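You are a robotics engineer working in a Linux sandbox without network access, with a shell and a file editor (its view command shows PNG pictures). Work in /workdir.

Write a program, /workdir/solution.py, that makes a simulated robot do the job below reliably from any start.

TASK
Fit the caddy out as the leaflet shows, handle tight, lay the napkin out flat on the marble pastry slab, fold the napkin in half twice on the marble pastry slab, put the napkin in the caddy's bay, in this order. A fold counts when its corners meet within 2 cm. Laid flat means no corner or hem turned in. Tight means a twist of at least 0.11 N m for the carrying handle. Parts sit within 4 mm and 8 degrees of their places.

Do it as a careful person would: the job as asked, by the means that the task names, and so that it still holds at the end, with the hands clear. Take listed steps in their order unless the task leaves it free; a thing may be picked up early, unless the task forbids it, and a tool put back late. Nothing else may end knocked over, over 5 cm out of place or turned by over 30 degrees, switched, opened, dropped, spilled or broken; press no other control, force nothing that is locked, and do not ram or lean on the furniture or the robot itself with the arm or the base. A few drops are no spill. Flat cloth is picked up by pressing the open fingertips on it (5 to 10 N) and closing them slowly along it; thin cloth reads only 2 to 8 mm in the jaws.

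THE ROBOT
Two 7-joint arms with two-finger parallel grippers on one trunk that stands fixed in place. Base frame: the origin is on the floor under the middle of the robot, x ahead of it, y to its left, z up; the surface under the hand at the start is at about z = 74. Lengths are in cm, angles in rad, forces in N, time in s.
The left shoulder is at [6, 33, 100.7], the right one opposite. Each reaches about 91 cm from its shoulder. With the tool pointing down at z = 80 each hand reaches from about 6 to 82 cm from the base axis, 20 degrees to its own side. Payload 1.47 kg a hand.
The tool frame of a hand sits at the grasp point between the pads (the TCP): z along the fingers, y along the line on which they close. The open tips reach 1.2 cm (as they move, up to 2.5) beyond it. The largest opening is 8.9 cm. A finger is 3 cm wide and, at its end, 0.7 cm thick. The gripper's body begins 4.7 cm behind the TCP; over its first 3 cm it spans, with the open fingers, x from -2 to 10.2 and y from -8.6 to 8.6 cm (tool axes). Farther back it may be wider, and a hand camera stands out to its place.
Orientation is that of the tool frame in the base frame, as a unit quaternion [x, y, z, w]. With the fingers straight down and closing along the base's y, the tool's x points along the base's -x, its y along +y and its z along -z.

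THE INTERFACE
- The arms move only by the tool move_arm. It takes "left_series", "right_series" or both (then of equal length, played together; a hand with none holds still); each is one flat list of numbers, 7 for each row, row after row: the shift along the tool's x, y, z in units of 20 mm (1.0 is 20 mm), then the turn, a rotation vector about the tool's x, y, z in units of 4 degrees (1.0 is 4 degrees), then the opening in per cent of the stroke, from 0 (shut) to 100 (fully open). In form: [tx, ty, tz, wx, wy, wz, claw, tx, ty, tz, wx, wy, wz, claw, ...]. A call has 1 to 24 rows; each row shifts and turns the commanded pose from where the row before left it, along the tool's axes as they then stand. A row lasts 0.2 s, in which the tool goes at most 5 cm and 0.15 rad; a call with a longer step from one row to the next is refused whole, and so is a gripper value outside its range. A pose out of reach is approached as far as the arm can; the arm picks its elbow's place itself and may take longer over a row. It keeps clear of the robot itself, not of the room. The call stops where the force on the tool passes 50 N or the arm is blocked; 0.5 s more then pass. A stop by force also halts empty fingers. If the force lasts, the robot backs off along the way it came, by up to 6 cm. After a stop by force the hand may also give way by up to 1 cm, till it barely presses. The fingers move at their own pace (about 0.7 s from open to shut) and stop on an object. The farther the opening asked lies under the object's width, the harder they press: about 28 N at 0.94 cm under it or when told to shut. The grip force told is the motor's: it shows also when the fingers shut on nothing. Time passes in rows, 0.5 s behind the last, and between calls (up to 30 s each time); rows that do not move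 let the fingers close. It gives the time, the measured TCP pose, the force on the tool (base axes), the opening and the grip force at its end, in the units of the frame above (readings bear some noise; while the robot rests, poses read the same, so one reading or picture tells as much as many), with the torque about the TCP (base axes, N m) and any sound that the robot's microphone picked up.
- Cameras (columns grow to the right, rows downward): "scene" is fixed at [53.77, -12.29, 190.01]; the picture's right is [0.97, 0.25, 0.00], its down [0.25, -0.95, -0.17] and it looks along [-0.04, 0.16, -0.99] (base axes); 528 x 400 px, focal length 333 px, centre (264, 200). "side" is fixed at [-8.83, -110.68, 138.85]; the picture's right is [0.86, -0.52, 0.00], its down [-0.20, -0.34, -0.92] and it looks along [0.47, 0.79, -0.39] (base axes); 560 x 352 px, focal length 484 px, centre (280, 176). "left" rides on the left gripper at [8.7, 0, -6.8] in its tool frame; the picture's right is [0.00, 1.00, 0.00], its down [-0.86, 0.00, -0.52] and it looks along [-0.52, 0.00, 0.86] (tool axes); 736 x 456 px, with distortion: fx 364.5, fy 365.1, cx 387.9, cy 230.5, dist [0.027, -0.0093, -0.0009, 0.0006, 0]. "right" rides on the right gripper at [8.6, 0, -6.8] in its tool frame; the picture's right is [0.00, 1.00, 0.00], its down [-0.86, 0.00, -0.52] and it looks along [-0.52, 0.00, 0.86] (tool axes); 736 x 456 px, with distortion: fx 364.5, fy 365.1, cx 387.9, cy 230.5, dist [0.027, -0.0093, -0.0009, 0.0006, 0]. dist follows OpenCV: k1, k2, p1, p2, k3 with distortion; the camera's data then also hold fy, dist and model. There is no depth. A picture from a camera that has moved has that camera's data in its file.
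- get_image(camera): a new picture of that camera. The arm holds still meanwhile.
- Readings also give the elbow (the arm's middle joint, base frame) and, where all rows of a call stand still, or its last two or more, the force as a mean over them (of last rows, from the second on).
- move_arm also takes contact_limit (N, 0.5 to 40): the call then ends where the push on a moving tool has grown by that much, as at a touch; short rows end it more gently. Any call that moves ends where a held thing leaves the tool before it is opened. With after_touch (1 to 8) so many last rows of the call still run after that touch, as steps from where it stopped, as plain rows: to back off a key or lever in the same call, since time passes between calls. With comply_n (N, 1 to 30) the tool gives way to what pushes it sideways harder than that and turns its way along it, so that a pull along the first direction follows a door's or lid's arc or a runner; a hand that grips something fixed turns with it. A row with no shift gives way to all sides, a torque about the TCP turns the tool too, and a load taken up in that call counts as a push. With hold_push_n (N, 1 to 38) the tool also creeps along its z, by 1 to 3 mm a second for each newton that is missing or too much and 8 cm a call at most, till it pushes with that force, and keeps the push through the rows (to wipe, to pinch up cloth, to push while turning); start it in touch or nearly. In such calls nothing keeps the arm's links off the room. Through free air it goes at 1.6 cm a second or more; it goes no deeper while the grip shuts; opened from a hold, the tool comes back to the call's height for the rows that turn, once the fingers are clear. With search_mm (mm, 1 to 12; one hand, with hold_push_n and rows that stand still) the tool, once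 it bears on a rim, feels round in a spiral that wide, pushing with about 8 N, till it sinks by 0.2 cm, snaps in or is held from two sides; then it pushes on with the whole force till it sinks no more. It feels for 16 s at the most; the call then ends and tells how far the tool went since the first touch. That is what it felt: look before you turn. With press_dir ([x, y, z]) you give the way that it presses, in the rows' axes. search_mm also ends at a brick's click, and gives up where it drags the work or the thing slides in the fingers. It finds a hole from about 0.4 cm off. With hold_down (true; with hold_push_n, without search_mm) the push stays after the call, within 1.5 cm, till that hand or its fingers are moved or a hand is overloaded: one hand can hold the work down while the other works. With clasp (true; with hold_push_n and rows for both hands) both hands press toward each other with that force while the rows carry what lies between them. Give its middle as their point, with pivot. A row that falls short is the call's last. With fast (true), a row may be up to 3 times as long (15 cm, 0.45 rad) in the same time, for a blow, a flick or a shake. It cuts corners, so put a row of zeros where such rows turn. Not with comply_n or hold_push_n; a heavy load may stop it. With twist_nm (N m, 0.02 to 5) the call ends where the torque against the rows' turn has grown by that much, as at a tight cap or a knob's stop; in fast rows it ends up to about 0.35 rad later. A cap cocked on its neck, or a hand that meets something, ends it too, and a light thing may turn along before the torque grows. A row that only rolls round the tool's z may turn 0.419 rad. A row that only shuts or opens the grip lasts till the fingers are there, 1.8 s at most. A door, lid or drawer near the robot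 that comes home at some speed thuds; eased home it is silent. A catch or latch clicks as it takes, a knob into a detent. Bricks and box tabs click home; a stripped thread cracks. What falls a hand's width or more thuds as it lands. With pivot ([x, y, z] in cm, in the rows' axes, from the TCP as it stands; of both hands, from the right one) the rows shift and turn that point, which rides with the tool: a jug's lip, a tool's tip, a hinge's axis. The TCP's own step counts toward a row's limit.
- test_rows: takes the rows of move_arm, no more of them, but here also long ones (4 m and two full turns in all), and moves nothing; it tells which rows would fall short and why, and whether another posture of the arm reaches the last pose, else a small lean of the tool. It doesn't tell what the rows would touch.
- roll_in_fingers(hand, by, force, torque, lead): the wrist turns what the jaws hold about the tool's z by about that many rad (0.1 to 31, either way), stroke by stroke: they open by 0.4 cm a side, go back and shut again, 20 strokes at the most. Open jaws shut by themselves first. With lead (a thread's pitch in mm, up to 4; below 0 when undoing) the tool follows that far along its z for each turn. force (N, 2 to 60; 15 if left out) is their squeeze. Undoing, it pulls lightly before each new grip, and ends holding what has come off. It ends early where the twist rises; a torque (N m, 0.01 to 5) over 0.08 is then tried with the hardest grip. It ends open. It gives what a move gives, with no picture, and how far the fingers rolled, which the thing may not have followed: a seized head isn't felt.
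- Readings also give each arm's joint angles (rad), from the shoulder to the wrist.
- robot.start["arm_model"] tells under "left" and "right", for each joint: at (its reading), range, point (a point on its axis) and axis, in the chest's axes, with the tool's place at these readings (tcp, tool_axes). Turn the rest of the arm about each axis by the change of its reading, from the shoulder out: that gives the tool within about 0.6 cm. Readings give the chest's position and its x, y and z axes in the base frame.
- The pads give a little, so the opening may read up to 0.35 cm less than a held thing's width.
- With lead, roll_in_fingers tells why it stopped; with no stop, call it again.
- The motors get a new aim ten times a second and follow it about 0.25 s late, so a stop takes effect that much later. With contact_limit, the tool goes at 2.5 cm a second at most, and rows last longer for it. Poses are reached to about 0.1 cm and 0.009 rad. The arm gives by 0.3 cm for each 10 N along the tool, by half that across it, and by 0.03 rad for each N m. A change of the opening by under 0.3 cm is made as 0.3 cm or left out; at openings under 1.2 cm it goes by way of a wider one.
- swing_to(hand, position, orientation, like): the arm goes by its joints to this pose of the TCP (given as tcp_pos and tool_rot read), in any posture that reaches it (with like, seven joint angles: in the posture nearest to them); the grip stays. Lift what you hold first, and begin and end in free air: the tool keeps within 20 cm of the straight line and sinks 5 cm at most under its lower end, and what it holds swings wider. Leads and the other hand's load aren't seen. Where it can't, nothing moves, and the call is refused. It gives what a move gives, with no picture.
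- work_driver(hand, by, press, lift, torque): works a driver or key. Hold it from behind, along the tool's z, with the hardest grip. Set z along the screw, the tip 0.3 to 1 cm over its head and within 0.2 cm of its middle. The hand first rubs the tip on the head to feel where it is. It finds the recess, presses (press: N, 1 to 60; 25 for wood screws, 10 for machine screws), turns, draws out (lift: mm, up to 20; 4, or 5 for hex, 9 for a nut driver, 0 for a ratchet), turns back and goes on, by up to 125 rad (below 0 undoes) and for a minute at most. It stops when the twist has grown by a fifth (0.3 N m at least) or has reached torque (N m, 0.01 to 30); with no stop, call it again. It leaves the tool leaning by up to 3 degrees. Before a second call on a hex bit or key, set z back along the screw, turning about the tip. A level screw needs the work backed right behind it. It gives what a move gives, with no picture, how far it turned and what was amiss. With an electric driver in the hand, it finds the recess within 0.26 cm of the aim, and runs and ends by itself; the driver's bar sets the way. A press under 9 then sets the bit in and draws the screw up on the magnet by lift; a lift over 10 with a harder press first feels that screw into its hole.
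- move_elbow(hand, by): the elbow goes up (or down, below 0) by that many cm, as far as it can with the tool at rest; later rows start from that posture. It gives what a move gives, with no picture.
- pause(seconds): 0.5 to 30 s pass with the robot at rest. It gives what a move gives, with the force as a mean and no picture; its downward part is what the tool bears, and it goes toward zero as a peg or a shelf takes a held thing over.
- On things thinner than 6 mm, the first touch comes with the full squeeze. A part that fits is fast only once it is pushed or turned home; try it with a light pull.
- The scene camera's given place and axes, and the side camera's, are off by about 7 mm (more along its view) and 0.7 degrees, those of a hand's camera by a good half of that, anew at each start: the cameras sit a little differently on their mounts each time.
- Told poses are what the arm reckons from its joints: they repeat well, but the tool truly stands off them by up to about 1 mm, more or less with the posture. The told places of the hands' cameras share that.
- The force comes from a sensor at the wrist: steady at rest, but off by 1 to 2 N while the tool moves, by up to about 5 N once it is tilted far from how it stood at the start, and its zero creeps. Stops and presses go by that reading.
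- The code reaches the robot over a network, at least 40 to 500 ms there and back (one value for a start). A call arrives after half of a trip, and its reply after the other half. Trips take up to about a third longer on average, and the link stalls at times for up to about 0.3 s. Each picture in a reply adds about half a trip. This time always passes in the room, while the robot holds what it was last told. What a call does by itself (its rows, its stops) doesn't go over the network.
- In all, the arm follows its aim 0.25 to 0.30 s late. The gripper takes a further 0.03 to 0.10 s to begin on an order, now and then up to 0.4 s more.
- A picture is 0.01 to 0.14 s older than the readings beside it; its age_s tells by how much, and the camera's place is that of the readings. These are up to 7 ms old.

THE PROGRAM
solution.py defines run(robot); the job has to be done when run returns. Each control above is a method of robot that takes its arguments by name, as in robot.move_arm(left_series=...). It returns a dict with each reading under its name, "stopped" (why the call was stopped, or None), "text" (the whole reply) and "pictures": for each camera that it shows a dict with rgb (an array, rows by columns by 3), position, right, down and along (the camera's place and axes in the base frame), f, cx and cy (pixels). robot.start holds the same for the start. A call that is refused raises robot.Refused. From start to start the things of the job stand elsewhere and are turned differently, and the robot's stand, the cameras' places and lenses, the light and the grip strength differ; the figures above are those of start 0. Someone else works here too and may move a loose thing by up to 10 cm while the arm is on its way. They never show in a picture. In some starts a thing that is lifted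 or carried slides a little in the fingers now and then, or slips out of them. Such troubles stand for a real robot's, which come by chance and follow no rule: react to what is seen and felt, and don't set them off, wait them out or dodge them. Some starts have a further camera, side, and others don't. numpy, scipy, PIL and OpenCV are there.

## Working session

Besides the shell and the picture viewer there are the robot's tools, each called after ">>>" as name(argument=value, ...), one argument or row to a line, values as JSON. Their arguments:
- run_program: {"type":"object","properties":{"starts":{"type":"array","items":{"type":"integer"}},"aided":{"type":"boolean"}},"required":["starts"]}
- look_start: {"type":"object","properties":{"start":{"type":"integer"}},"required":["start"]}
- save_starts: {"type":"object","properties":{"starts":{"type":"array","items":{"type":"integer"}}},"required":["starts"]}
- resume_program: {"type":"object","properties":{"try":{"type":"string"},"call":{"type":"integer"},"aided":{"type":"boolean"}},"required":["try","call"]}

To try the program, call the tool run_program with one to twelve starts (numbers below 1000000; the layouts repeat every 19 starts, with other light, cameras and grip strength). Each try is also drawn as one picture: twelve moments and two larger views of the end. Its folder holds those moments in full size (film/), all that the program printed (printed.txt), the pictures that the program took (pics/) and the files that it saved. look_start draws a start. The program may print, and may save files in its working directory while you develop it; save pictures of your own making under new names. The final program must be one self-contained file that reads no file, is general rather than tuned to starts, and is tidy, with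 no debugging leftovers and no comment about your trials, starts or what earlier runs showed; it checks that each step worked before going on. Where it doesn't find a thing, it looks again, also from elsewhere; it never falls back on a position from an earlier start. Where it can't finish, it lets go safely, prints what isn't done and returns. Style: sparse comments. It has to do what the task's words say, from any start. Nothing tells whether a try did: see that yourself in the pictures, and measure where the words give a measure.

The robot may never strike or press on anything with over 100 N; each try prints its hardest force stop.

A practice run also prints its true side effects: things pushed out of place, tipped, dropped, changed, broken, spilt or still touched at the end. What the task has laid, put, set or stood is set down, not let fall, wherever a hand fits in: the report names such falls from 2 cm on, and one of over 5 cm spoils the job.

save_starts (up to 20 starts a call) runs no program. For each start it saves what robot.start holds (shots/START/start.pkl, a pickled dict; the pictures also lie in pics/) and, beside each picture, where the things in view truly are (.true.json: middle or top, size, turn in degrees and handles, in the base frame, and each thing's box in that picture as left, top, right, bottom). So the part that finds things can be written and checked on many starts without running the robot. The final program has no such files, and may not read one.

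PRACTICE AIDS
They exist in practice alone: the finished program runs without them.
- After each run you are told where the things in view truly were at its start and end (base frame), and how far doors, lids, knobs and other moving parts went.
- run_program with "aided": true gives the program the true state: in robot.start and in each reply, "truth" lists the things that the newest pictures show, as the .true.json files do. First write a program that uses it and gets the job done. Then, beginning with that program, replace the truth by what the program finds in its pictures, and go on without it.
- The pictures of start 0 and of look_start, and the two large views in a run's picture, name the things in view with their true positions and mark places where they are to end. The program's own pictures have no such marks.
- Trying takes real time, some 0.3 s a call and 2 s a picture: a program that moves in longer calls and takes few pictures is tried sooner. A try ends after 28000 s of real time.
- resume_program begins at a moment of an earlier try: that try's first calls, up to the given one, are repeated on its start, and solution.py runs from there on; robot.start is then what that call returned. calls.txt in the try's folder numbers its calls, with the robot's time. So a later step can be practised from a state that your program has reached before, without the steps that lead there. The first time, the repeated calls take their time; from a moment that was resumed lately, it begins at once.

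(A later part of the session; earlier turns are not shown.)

View /workdir/v/a.png

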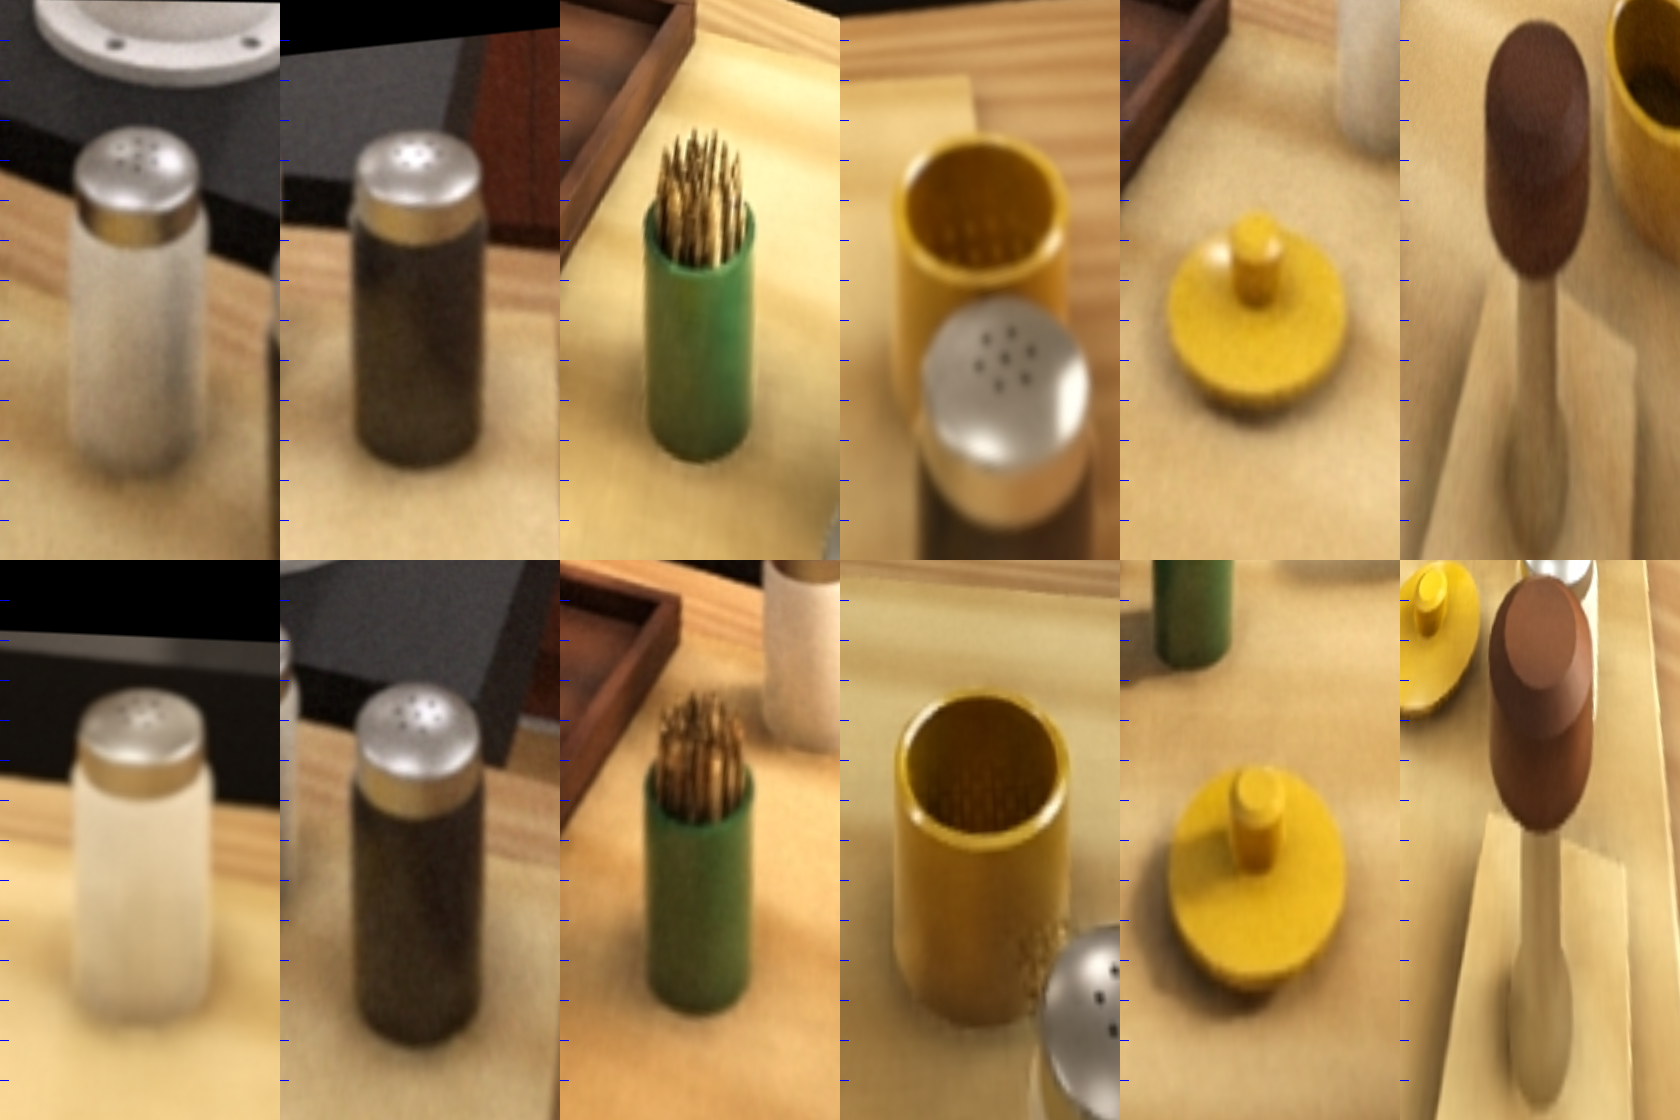

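```bash
cd /workdir && ls && cat build.sh && cat src/core.py
```

```text
base0.py
build.sh
c5.py
cal.py
cal005.pkl
cal2.py
cal3.py
cal4.py
cal5.py
cl.py
fing.pkl
fing.py
fing2.py
fing_m.pkl
lay.py
lv.py
m005.pkl
mont.py
old_vein.py
pics
runs
shots
solution.py
src
start0
t1.py
t2.py
t3.py
t4.py
tr.py
v
#!/bin/bash
cd /workdir; : > solution.py
for f in "$@"; do cat src/$f.py >> solution.py; printf '\n\n' >> solution.py; done
python3 - <<'P'
s=open('/workdir/solution.py').read().rstrip()+'\n'
open('/workdir/solution.py','w').write(s); compile(s,'solution.py','exec')
P
"""Fits out the table caddy, then lays out, folds and stows the napkin."""
import itertools
import math

import cv2
import numpy as np
from scipy import ndimage
from scipy.optimize import least_squares
from scipy.spatial.transform import Rotation

HANDS = ("left", "right")
UP = np.array([0.0, 0.0, 1.0])
STROKE = 8.9
TIP = 2.45
NADIR_LEAN = 0.545


class Failed(Exception):
    pass


# ---------------------------------------------------------------- geometry

def unit(v):
    return np.asarray(v, float) / (np.linalg.norm(v) + 1e-12)


def norm(v):
    return float(np.linalg.norm(v))


def wrap(angle):
    return (angle + np.pi) % (2 * np.pi) - np.pi


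def ray(angle):
    return np.array([math.cos(angle), math.sin(angle)])


def bearing(v):
    return math.atan2(v[1], v[0])


def across(v):
    return np.array([-v[1], v[0]])


def at(xy, z):
    return np.array([xy[0], xy[1], z], float)


def turn(rotvec):
    return Rotation.from_rotvec(rotvec).as_matrix()


def rotvec(matrix):
    return Rotation.from_matrix(matrix).as_rotvec()


def tool(heading, lean=0.0, toward=None):
    """Tool axes with the camera's side at `heading` and the fingers leaning toward `toward`."""
    c, s = ray(heading)
    toward = heading if toward is None else toward
    swing = np.stack([lean * np.sin(toward), -lean * np.cos(toward), 0 * lean], -1)
    return turn(swing) @ np.array([[c, s, 0], [s, -c, 0], [0, 0, -1.0]])


def split(axes):
    """Tool axes as (swing away from straight down, heading)."""
    normal = np.cross(-UP, axes[:, 2])
    swing = unit(normal) * math.atan2(norm(normal), -axes[2, 2])
    return swing, bearing(turn(-swing) @ axes[:, 0])


def tip_length(width):
    return float(np.interp(width, [0, 1.7, 3.5, 5.3, 7.1, 8.9], [2.45, 2.52, 2.44, 2.25, 1.83, 1.22]))


# ---------------------------------------------------------------- pictures

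class View:
    """A picture with the place of its camera."""

    def __init__(self, picture, hand=None, pose=None, width=None, mount=None):
        self.rgb = np.asarray(picture["rgb"])
        self.hand, self.pose, self.width = hand, pose, width
        axes = np.array([picture["right"], picture["down"], picture["along"]], float).T
        self.told = (np.array(picture["position"], float), Rotation.from_matrix(axes).as_matrix())
        self.focal = np.array([picture["f"], picture.get("fy", picture["f"])], float)
        self.centre = np.array([picture["cx"], picture["cy"]], float) - 0.5
        self.dist = np.array(picture.get("dist", np.zeros(5)), float)
        self.correct(np.zeros(6) if mount is None else mount)
        self.clear = self._clear_of_fingers()

    def correct(self, mount):
        origin, axes = self.told
        self.origin, self.axes = origin + axes @ mount[:3], axes @ turn(mount[3:])
        return self

    def _distort(self, x, y):
        k1, k2, p1, p2, k3 = self.dist
        r2 = np.minimum(x * x + y * y, 2.5)
        gain = 1 + r2 * (k1 + r2 * (k2 + r2 * k3))
        return (x * gain + 2 * p1 * x * y + p2 * (r2 + 2 * x * x),
                y * gain + p1 * (r2 + 2 * y * y) + 2 * p2 * x * y)

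    def project(self, points):
        local = (np.asarray(points, float) - self.origin) @ self.axes
        depth = np.maximum(local[..., 2], 1e-3)
        x, y = self._distort(local[..., 0] / depth, local[..., 1] / depth)
        return np.stack([x, y], -1) * self.focal + self.centre

    def local_rays(self, pixels):
        seen = (np.asarray(pixels, float) - self.centre) / self.focal
        ideal = seen.copy()
        for _ in range(5):
            ideal += seen - np.stack(self._distort(ideal[..., 0], ideal[..., 1]), -1)
        return np.concatenate([ideal, np.ones_like(ideal[..., :1])], -1)

    def on_plane(self, pixels, z):
        rays = self.local_rays(pixels) @ self.axes.T
        return self.origin + rays * ((z - self.origin[2]) / np.minimum(rays[..., 2], -1e-3))[..., None]

    def _clear_of_fingers(self):
        clear = np.ones(self.rgb.shape[:2], np.uint8)
        if self.pose is None:
            return clear
        position, axes = self.pose
        half, tip = self.width / 2, tip_length(self.width) + 0.3
        for side in (-1, 1):
            corners = [(x, side * y, z) for x in (-1.8, 1.8)
                       for y, z in ((half - 0.2, tip), (half + 1.2, tip), (half - 0.2, -4.7),
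                                    (half + 2.4, tip - 4.2), (half + 4.4, -4.7))]
            outline = self.project(position + np.array(corners) @ axes.T)
            cv2.fillConvexPoly(clear, cv2.convexHull(outline.round().astype(np.int32)), 0)
        return clear

    def sample(self, image, points, border=0):
        pixels = self.project(points).astype(np.float32)
        flat = pixels if pixels.ndim == 3 else pixels.reshape(1, -1, 2)
        values = cv2.remap(image, flat[..., 0], flat[..., 1], cv2.INTER_LINEAR, borderValue=border)
        return values.reshape(pixels.shape[:-1] + image.shape[2:])

    def sees(self, points):
        return self.sample(self.clear.astype(np.float32), points) > 0.99


class Grid:
    """A level map: rows run along x, columns along y."""

    def __init__(self, centre, half, step, z):
        self.step, self.z = step, z
        self.corner = np.asarray(centre[:2], float) - half
        self.shape = tuple(int(round(n)) + 1 for n in 2 * np.broadcast_to(half, 2) / step)
        self.xy = self.place(np.moveaxis(np.indices(self.shape), 0, -1))
        self.points = np.concatenate([self.xy, np.full(self.shape + (1,), z)], -1)

    def place(self, cells):
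        return self.corner + np.asarray(cells, float) * self.step

    def cell(self, xy):
        return (np.asarray(xy, float)[..., :2] - self.corner) / self.step

    def read(self, image, xy):
        cells = np.moveaxis(np.atleast_2d(self.cell(xy)), -1, 0)
        return ndimage.map_coordinates(image.astype(np.float32), cells, order=1)


# ---------------------------------------------------------------- robot

class Rig:
    """The two arms and their cameras, addressed by poses in the base frame."""

    def __init__(self, robot):
        self.robot, self.state = robot, robot.start
        self.grip = {hand: 100.0 for hand in HANDS}
        self.mount = {hand: np.zeros(6) for hand in HANDS}
        chest = np.array(robot.start["chest position"], float)
        model = robot.start["arm_model"]
        self.shoulder = {hand: chest + model[hand]["point"][0] for hand in HANDS}
        self.sense = {hand: -np.sign(np.dot(model[hand]["axis"][6], model[hand]["tool_axes"][2]))
                      for hand in HANDS}
        self.table = 74.0

    def pose(self, hand):
        return (np.array(self.state[hand + "_tcp_pos"], float),
                Rotation.from_quat(self.state[hand + "_tool_rot"]).as_matrix())

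    def width(self, hand):
        return float(self.state[hand + "_gripper_width"])

    def force(self, hand):
        return np.array(self.state.get(hand + "_mean force", self.state[hand + "_ft_force"]), float)

    def outward(self, hand, point):
        return bearing(np.asarray(point)[:2] - self.shoulder[hand][:2])

    def wrist(self, hand):
        """How far the camera's side is turned from pointing away from the shoulder."""
        position, axes = self.pose(hand)
        joint = self.sense[hand] * self.state[hand + "_joint angles"][6]
        return joint + wrap(split(axes)[1] - self.outward(hand, position) - joint)

    def slack(self, hand, position, axes):
        """How much farther the arm could stretch at this pose."""
        arm = position - 24.7 * axes[..., 2] - self.shoulder[hand]
        along = (arm * axes[..., 2]).sum(-1)
        return 64.9 - np.hypot(along, np.sqrt((arm * arm).sum(-1) - along ** 2) - 7.6)

    def call(self, name, **arguments):
        self.state = getattr(self.robot, name)(**arguments)
        return self.state["stopped"]

    def look(self, camera):
        if camera not in HANDS:
            return View(self.picture(camera))
        self.call("pause", seconds=0.5)
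        return View(self.picture(camera), camera, self.pose(camera), self.width(camera), self.mount[camera])

    def picture(self, camera):
        return self.robot.get_image(camera=camera)["pictures"][camera]

    def leg(self, hand, start, end, wrist, step):
        """The poses between two poses, turning the way that the wrist can."""
        (p0, r0), (p1, r1) = start, end
        (swing0, heading0), (swing1, heading1) = split(r0), split(r1)
        spin = wrap(heading1 - heading0)
        after = wrist + spin - wrap(self.outward(hand, p1) - self.outward(hand, p0))
        if abs(after) > max(np.pi, abs(wrist)) and abs(spin) > 0.15:
            spin, after = spin - math.copysign(2 * np.pi, after), after - math.copysign(2 * np.pi, after)
        tilt = norm(swing1 - swing0)
        turning = math.hypot(spin, tilt) + 0.3 * min(abs(spin), tilt)
        count = max(norm(p1 - p0) / step, turning / 0.145, 1)

        def pose_at(t):
            return p0 + t * (p1 - p0), turn(swing0 + t * (swing1 - swing0)) @ tool(heading0 + t * spin)

        return math.ceil(count - 1e-6), pose_at, after

    def rows(self, stations, step=4.5):
        """Rows for stations, each a dict of hand: (position, axes[, grip]); None keeps a value."""
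        hands = [hand for hand in HANDS if any(hand in station for station in stations)]
        now = {hand: self.pose(hand) for hand in hands}
        wrist = {hand: self.wrist(hand) for hand in hands}
        rows = {hand: [] for hand in hands}
        for station in stations:
            legs = {}
            for hand in hands:
                position, axes, grip = (tuple(station.get(hand, ())) + (None,) * 3)[:3]
                goal = (now[hand][0] if position is None else np.asarray(position, float),
                        now[hand][1] if axes is None else axes)
                *legs[hand], wrist[hand] = self.leg(hand, now[hand], goal, wrist[hand], station.get("step", step))
                if grip is not None:
                    self.grip[hand] = float(np.clip(grip, 0, 100))
            count = max(max(n for n, _ in legs.values()), station.get("rows", 1))
            for hand in hands:
                for i in range(count):
                    (p0, r0), (p1, r1) = now[hand], legs[hand][1]((i + 1) / count)
                    rows[hand].append([*(r0.T @ (p1 - p0) / 2), *(np.degrees(rotvec(r0.T @ r1)) / 4),
                                       self.grip[hand]])
                    now[hand] = p1, r1
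        return rows

    def play(self, rows, **options):
        total = len(next(iter(rows.values())))
        size = math.ceil(total / math.ceil(total / 24))
        for first in range(0, total, size):
            series = {hand + "_series": [float(v) for row in part[first:first + size] for v in row]
                      for hand, part in rows.items()}
            if self.call("move_arm", **series, **options):
                break
        return self.state["stopped"]

    def move(self, stations, step=4.5, **options):
        return self.play(self.rows(stations, step), **options)

    def go(self, hand, *stops, step=4.5, **options):
        return self.move([{hand: stop} for stop in stops], step, **options)

    def camera_over(self, hand, xy, height, heading=None, lean=NADIR_LEAN):
        """The pose at which the hand's camera has `xy` in the clear part of its picture."""
        heading = self.outward(hand, xy) if heading is None else heading
        axes = tool(heading, lean)
        sight = axes @ unit([-0.36, 0, 0.93])
        origin = at(xy, self.table) + sight * height / sight[2]
        return origin - axes @ np.array([8.7, 0, -6.8]), axes
```

```bash
cd /workdir && cat src/cloth_see.py src/survey.py src/room.py
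```

```text
# ---------------------------------------------------------------- seeing the napkin

SIDE = 30.0
PITCH = SIDE / 7
STRIPE = 0.75
CHECK = PITCH - STRIPE


def disc(radius):
    size = 2 * int(round(radius)) + 1
    return cv2.getStructuringElement(cv2.MORPH_ELLIPSE, (size, size))


def greenness(rgb):
    logs = np.log(cv2.GaussianBlur(rgb.astype(np.float32), (0, 0), 0.8) + 6)
    return logs[..., 1] - np.maximum(logs[..., 0], logs[..., 2])


class Hem:
    """A straight stretch of the napkin's own edge, with the cloth on its left."""

    def __init__(self, start, end):
        self.ends, self.length, self.way = np.array([start, end]), norm(end - start), unit(end - start)
        self.inward = across(self.way)
        self.checks, self.corner = [], [0.0, 0.0]


class Cloth:
    """The napkin as a picture from above shows it: outline, whole checks and hems."""

    def __init__(self, view, centre, z, hidden=None):
        self.grid = grid = Grid(centre, 42, 0.125, z)
        self.rgb = view.sample(view.rgb, grid.points)
        self.seen = view.sees(grid.points)
        if hidden is not None:
            self.seen &= ~hidden(view, grid)
        self.tone = greenness(self.rgb)
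        sure = self.seen & (self.tone > 0.25)
        if sure.sum() * grid.step ** 2 < 30:
            raise Failed("the napkin is not in view")
        green = (self.seen & (self.tone > 0.33 * np.median(self.tone[sure]))).astype(np.uint8)
        green = cv2.morphologyEx(green, cv2.MORPH_OPEN, disc(1))
        labels, _ = ndimage.label(cv2.morphologyEx(green, cv2.MORPH_CLOSE, disc(1.1 / grid.step)))
        self.mask = ndimage.binary_fill_holes(labels == 1 + np.argmax(np.bincount(labels.ravel())[1:]))
        self.green = (green > 0) & self.mask
        self.area = self.mask.sum() * grid.step ** 2
        self.centre = grid.xy[self.mask].mean(0)
        self.whole = bool(self.seen[ndimage.binary_dilation(self.mask, iterations=4)].all())
        contour = max(cv2.findContours(self.mask.astype(np.uint8), cv2.RETR_EXTERNAL,
                                       cv2.CHAIN_APPROX_NONE)[0], key=len)
        self.outline = grid.place(contour[:, 0, ::-1])
        if cv2.contourArea(self.outline.astype(np.float32), oriented=True) < 0:
            self.outline = self.outline[::-1]
        self.checks = self._whole_checks()
        self.hems = self._hems()

    def covers(self, xy):
        return self.grid.read(self.mask, xy) > 0.5

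    def _whole_checks(self):
        checks = []
        labels, _ = ndimage.label(self.green)
        for index, box in enumerate(ndimage.find_objects(labels), 1):
            xy = self.grid.xy[box][labels[box] == index]
            area = len(xy) * self.grid.step ** 2
            if not 0.72 * CHECK ** 2 < area < 1.3 * CHECK ** 2:
                continue
            centre = xy.mean(0)
            angle = (np.angle(np.sum(((xy - centre) @ [1, 1j]) ** 4)) + np.pi) / 4
            local = (xy - centre) @ np.array([ray(angle), across(ray(angle))]).T
            sides = np.ptp(local, axis=0)
            if area > 0.86 * sides.prod() and np.all(abs(sides - CHECK) < 0.65):
                checks.append((centre, angle))
        return checks

    def _hems(self):
        hems = []
        probe = np.array([(out, side) for out in (1.0, 1.8, 2.6) for side in (-1.1, 0, 1.1)])
        for (centre, angle), quarter in itertools.product(self.checks, range(4)):
            out = ray(angle + quarter * np.pi / 2)
            edge = centre + out * CHECK / 2
            beyond = edge + probe @ np.array([out, across(out)])
            if self.covers(beyond).any() or self.grid.read(self.seen, beyond).min() < 0.5:
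                continue
            found = Hem(*self._follow(edge, across(out)))
            if abs(found.way @ out) > 0.13 or abs((edge - found.ends[0]) @ found.inward) > 0.5:
                continue
            for hem in hems:
                if np.linalg.norm(hem.ends - found.ends, axis=1).max() < 2.5:
                    break
            else:
                hems.append(hem := found)
            hem.checks.append(centre)
        for hem, other, end in itertools.product(hems, hems, (0, 1)):
            if abs(other.way @ hem.way) < 0.25 and norm(other.ends[1 - end] - hem.ends[end]) < 2.6:
                reach = (other.ends[0] - hem.ends[0]) @ other.inward / (hem.way @ other.inward)
                gap = np.linalg.norm(self.outline - hem.ends[0] - reach * hem.way, axis=1).min()
                hem.corner[end] = 1.0 if gap < 0.55 else 0.5
        return [hem for hem in hems if len(hem.checks) > 1 or any(hem.corner)]

    def tips(self):
        """Jutting points of the outline as (likeness to a true corner, place, way out), best first."""
        steps = np.linalg.norm(np.diff(self.outline, axis=0, append=self.outline[:1]), axis=1)
        run = np.cumsum(steps) - steps

        def outline_at(offset):
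            return np.stack([np.interp(run + offset, run, xy, period=steps.sum()) for xy in self.outline.T], -1)

        arms = [(outline_at(5.0 * side) - outline_at(0.5 * side)) @ [1, 1j] for side in (-1, 1)]
        bend = np.angle(-arms[1] / arms[0])
        slope = np.gradient(cv2.GaussianBlur(self.tone, (0, 0), 1.0))
        slope = (slope[0] + 1j * slope[1]) * ndimage.binary_erosion(self.mask, iterations=6)
        weave = slope ** 4 / (abs(slope) ** 2 + 1e-9)
        tips = []
        for i in np.flatnonzero((bend > 0.6) & (bend == ndimage.maximum_filter1d(bend, 41, mode="wrap"))):
            out = np.angle(-sum(arm[i] / abs(arm[i]) for arm in arms))
            near = np.linalg.norm(self.grid.xy - self.outline[i], axis=-1) < 8.0
            grain = weave[near].sum() / (abs(weave[near]).sum() + 1e-9)
            square = np.mean([np.real(grain * np.conj(arm[i] / abs(arm[i])) ** 4) for arm in arms])
            tips.append((square - 0.6 * abs(bend[i] - np.pi / 2), self.outline[i], ray(out)))
        return sorted(tips, key=lambda tip: -tip[0])

    def _follow(self, point, way):
        """The ends of the straight run of the outline through a point."""
        count = len(self.outline)
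        middle = int(np.argmin(np.linalg.norm(self.outline - point, axis=1)))
        ring = np.roll(self.outline, count // 2 - middle, axis=0)
        for tolerance in (0.7, 0.9, 1.0):
            off = np.flatnonzero(abs((ring - point) @ across(way)) > tolerance)
            first = off[off < count // 2].max(initial=-1) + 1
            run = ring[first:off[off > count // 2].min(initial=count)]
            along = (run - point) @ way
            core = run[(along > along.min() + 0.8) & (along < along.max() - 0.8)]
            if len(core) > 20:
                point, fitted = core.mean(0), np.linalg.svd(core - core.mean(0), full_matrices=False)[2][0]
                way = fitted * np.sign(fitted @ way)
        along, off = (run - point) @ way, (run - point) @ across(way)
        ends = []
        for limit, sign in ((along.min(), 1), (along.max(), -1)):
            near = abs(along - limit - 2.0 * sign) < 1.0
            ends.append(point + limit * way + (np.median(off[near]) if near.any() else 0) * across(way))
        return ends
# ---------------------------------------------------------------- slab and camera mounts

SLAB = np.array([47.0, 45.0])


class Rect:
    def __init__(self, centre, angle, size):
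        self.centre, self.angle, self.size = np.asarray(centre, float)[:2], angle, np.asarray(size, float)
        self.axes = np.array([ray(angle), across(ray(angle))])

    def local(self, xy):
        return (np.asarray(xy, float)[..., :2] - self.centre) @ self.axes.T

    def world(self, local):
        return self.centre + np.asarray(local, float) @ self.axes

    def margin(self, xy):
        """How far inside the rectangle; below zero outside."""
        return (self.size / 2 - abs(self.local(xy))).min(-1)

    def corners(self):
        return self.world(np.array([(-1, -1), (1, -1), (1, 1), (-1, 1)]) * self.size / 2)


def logs(rgb):
    return np.log(rgb.astype(np.float32) + 4)


def fit_rectangle(grid, inside, size, rim):
    """The rectangle of a given size that best holds the positive cells and is rimmed by negative ones."""
    window = Grid((0, 0), np.ceil(norm(size) / 2 + rim), grid.step, 0)

    def best_at(angle):
        depth = Rect((0, 0), angle, size).margin(window.xy)
        inner, outer = depth > 0, (depth <= 0) & (depth > -rim)
        edge = inner & (depth < rim)
        kernel = inner / inner.sum() / 2 + edge / edge.sum() / 4 - outer / outer.sum() / 4
        score = cv2.filter2D(inside, -1, kernel.astype(np.float32), borderType=cv2.BORDER_CONSTANT)
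        cell = np.unravel_index(np.argmax(score), score.shape)
        return float(score[cell]), angle, cell

    rough = max(best_at(angle) for angle in np.radians(np.arange(-90, 90, 4)))[1]
    score, angle, cell = max(best_at(rough + change) for change in np.radians(np.arange(-3, 4)))
    return Rect(grid.place(cell), angle, size), score


def find_slab(views, z):
    grid = Grid((55, 0), (50, 80), 0.5, z)
    votes, weight = np.zeros(grid.shape, np.float32), np.zeros(grid.shape, np.float32)
    for view in views:
        rgb = view.sample(cv2.GaussianBlur(view.rgb, (0, 0), 0.4 + 0.8 * bool(view.hand)), grid.points)
        seen, tone = view.sees(grid.points), logs(rgb)
        warmth = tone[..., 0] - tone[..., 2]
        bright = seen & (rgb[..., 1] > 0.55 * np.percentile(rgb[..., 1][seen], 90))
        pale = warmth < np.percentile(warmth[bright], 10) + 0.3
        known = seen & (greenness(rgb) < 0.1)
        votes += known * np.where(pale & bright, 1, np.where(pale, -0.2, -1))
        weight += known
    slab, score = fit_rectangle(grid, votes / np.maximum(weight, 1), SLAB, 1.5)
    return slab if score > 0.5 else None


# Edges of an open finger's outline in the tool's axes: start, end and number of probes.
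FINGER_EDGES = [((0.9, 4.471, 1.191), (-1.0, 4.471, 1.185), 24), ((-1.543, 4.471, 0.6), (-1.559, 4.471, -1.8), 24),
                ((1.503, 5.02, 1.091), (1.503, 4.72, 1.091), 8), ((1.503, 5.184, -0.1), (1.503, 5.184, 0.9), 16)]
MOUNT_SPREAD = np.array([0.25, 0.25, 0.7, 0.0045, 0.0045, 0.0045])


def pixel_values(image, pixels):
    return ndimage.map_coordinates(image, [pixels[..., 1], pixels[..., 0]], order=1, mode="nearest")


def fit_mount(views):
    """A hand camera's offset on its mount, from where its pictures show the open fingers."""
    view, grey = views[-1], np.mean([view.rgb for view in views], (0, 3))
    points = np.concatenate([np.linspace(a, b, count) for a, b, count in FINGER_EDGES])
    ways = np.concatenate([[np.subtract(b, a)] * count for a, b, count in FINGER_EDGES])
    points, ways = np.concatenate([points, points * (1, -1, 1)]), np.concatenate([ways, ways * (-1, 1, -1)])

    def outline(mount):
        view.correct(mount)
        first, second = (view.project(view.pose[0] + p @ view.pose[1].T) for p in (points, points + 0.01 * ways))
        way = (second - first) / np.linalg.norm(second - first, axis=1, keepdims=True)
        return first, way[:, ::-1] * (-1, 1)

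    soft = cv2.GaussianBlur(np.log(grey + 8), (0, 0), 2.5)
    shifts = np.stack(np.meshgrid(*[np.arange(-60, 61, 3)] * 2), -1).reshape(-1, 1, 2)
    found = []
    for depth in np.arange(-1.9, 2.0, 0.2):
        pixels, out = outline(np.array([0, 0, depth, 0, 0, 0]))
        step = pixel_values(soft, pixels + shifts + 4 * out) - pixel_values(soft, pixels + shifts - 4 * out)
        score = np.tanh(step).mean(1)
        found.append((score.max(), depth, pixels + shifts[score.argmax()], out))
    _, depth, pixels, out = max(found, key=lambda item: item[0])
    x = np.array([0.1, 0.1, depth / MOUNT_SPREAD[2], 0, 0, 0, 0])
    for reach in (8, 4, 3):
        steps = np.arange(-reach, reach + 0.1, 0.25)
        profile = pixel_values(grey, pixels[:, None] + steps[:, None] * out[:, None])
        slope = ndimage.gaussian_filter1d(profile, 3, axis=1, order=1, mode="nearest")
        weight = np.maximum(slope - 0.5 * slope.max(1, keepdims=True), 0) + 1e-9
        edges = pixels + (weight @ steps / weight.sum(1))[:, None] * out
        usable = (pixels[:, 1] < grey.shape[0] - 6) & (slope.max(1) > 0.7)

        def misfit(x):
            gaps = ((outline(x[:6] * MOUNT_SPREAD)[0] - edges) * out).sum(1) + 0.2 * x[6]
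            return np.concatenate([gaps[usable], 0.3 * x])

        fit = least_squares(misfit, x, loss="soft_l1", f_scale=0.3)
        x = fit.x
        pixels, out = outline(x[:6] * MOUNT_SPREAD)
    fit_mount.info = usable.mean(), np.median(abs(fit.fun)), x[6]
    return x[:6] * MOUNT_SPREAD if usable.mean() > 0.7 and np.median(abs(fit.fun)) < 0.4 else None


def rest_pose(rig, hand):
    side = np.sign(rig.shoulder[hand][1])
    return at(rig.shoulder[hand][:2] + [34, 10 * side], rig.table + 34), tool(0.3 * side, 0.25)


def survey(rig):
    """Finds the slab and calibrates both hand cameras on its veins."""
    for attempt in range(3):
        spot = rig.shoulder["right"][:2] + [44 + 6 * attempt, 8 - 8 * attempt]
        rig.move([{hand: (at(rig.pose(hand)[0], max(rig.pose(hand)[0][2], rig.table + 34)),) for hand in HANDS},
                  {"right": rig.camera_over("right", spot, 56), "left": rest_pose(rig, "left")}])
        views = [rig.look("right")]
        slab = find_slab(views + [rig.look("scene")], rig.table)
        if slab is None:
            continue
        for hand, turns in (("right", (1.7, -1.5)), ("left", (-1.5, 0.2, 1.9))):
            for index, angle in enumerate(turns):
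                spot = slab.centre + (-9, 2 + 6 * (hand == "left") - 3 * attempt)
                heading = rig.outward(hand, spot) + angle
                pose = rig.camera_over(hand, spot, 31 + 9 * index, heading, 0.6 if abs(angle) < 1 else 0.0)
                rig.go(hand, pose)
                views.append(rig.look(hand))
            rig.go(hand, rest_pose(rig, hand))
        found = fit_mounts(views, slab, rig.table)
        if found:
            rig.mount.update(found[0])
            rig.table = found[1]
            return find_slab(views, rig.table) or slab
    raise Failed("the marble slab could not be made out")
# ---------------------------------------------------------------- room for the hands

# The hand as spheres (x, y, z, radius) in the tool's axes; the first two are the fingers.
HAND_SHAPE = np.array([(0, 2.2, 0.5, 1.8), (0, -2.2, 0.5, 1.8), (0, 4.2, -3.5, 2.2), (0, -4.2, -3.5, 2.2),
                       (0, 6.2, -7, 2.5), (0, -6.2, -7, 2.5), (7.6, 0, -7.4, 3.0), (6, 0, -12, 3.0),
                       (0, 0, -8, 4.0), (0, 0, -13, 5.0), (0, 0, -19, 5.2), (0, 0, -25, 5.5)])
FOREARM = np.array([7.6, 15.0, 23.0, 31.0])
RADII = np.concatenate([HAND_SHAPE[:, 3], np.full(len(FOREARM), 6.0)])
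AMPLE = 3.0


class Room:
    """Boxes that the hands keep clear of, and the choice of postures between them."""

    def __init__(self, rig):
        self.rig, self.boxes = rig, {}

    def distance(self, points, skip=()):
        nearest = np.full(points.shape[:-1], 99.0)
        for name, (rect, top) in self.boxes.items():
            if name not in skip:
                beside = np.maximum(abs(rect.local(points)) - rect.size / 2, 0)
                above = np.maximum(points[..., 2] - top, 0)
                nearest = np.minimum(nearest, np.sqrt((beside ** 2).sum(-1) + above ** 2))
        return nearest

    def spheres(self, hand, positions, axes):
        body = positions[:, None] + HAND_SHAPE[:, :3] @ axes.transpose(0, 2, 1)
        back = self.rig.shoulder[hand] + 12 * UP - body[:, -1]
        back /= np.linalg.norm(back, axis=1, keepdims=True)
        return np.concatenate([body, body[:, -1:] + FOREARM[:, None] * back[:, None]], 1)

    def margins(self, hand, positions, axes, skip=()):
        """The least room left in each pose: of reach, to the table and to the boxes."""
        spheres = self.spheres(hand, positions, axes)
        room = [self.rig.slack(hand, positions, axes) - 0.5, (self.distance(spheres, skip) - RADII).min(1),
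                (spheres[:, 4:, 2] - RADII[4:]).min(1) - self.rig.table]
        return np.min(room, axis=0), spheres

    def postures(self, grips, leans, skip=()):
        """For hands given as (fingertips, heading, wrist) the best of their (lean, toward): score and axes."""
        options = []
        for hand, (tips, heading, wrist) in grips.items():
            choices = np.array(leans(hand, tips, heading))
            axes = tool(heading, choices[:, 0], choices[:, 1])
            margin, spheres = self.margins(hand, tips - TIP * axes[..., 2], axes, skip)
            options.append((np.minimum(margin, min(AMPLE, 10 * (2.85 - abs(wrist)))), choices[:, 0] ** 2, axes, spheres))
        score, cost = options[0][:2]
        if len(options) == 2:
            (margin0, cost0, _, spheres0), (margin1, cost1, _, spheres1) = options
            apart = np.linalg.norm(spheres0[:, None, :, None] - spheres1[None, :, None], axis=-1)
            apart = (apart - RADII[:, None] - RADII).min((2, 3))
            score, cost = np.minimum(np.minimum.outer(margin0, margin1), apart - 1.0), np.add.outer(cost0, cost1)
        best = np.unravel_index(np.argmax(score - 2 * cost + 4 * np.minimum(score, 1)), score.shape)
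        return float(score[best] - 0.5 * cost[best]), {hand: option[2][i] for hand, option, i in zip(grips, options, best)}
```

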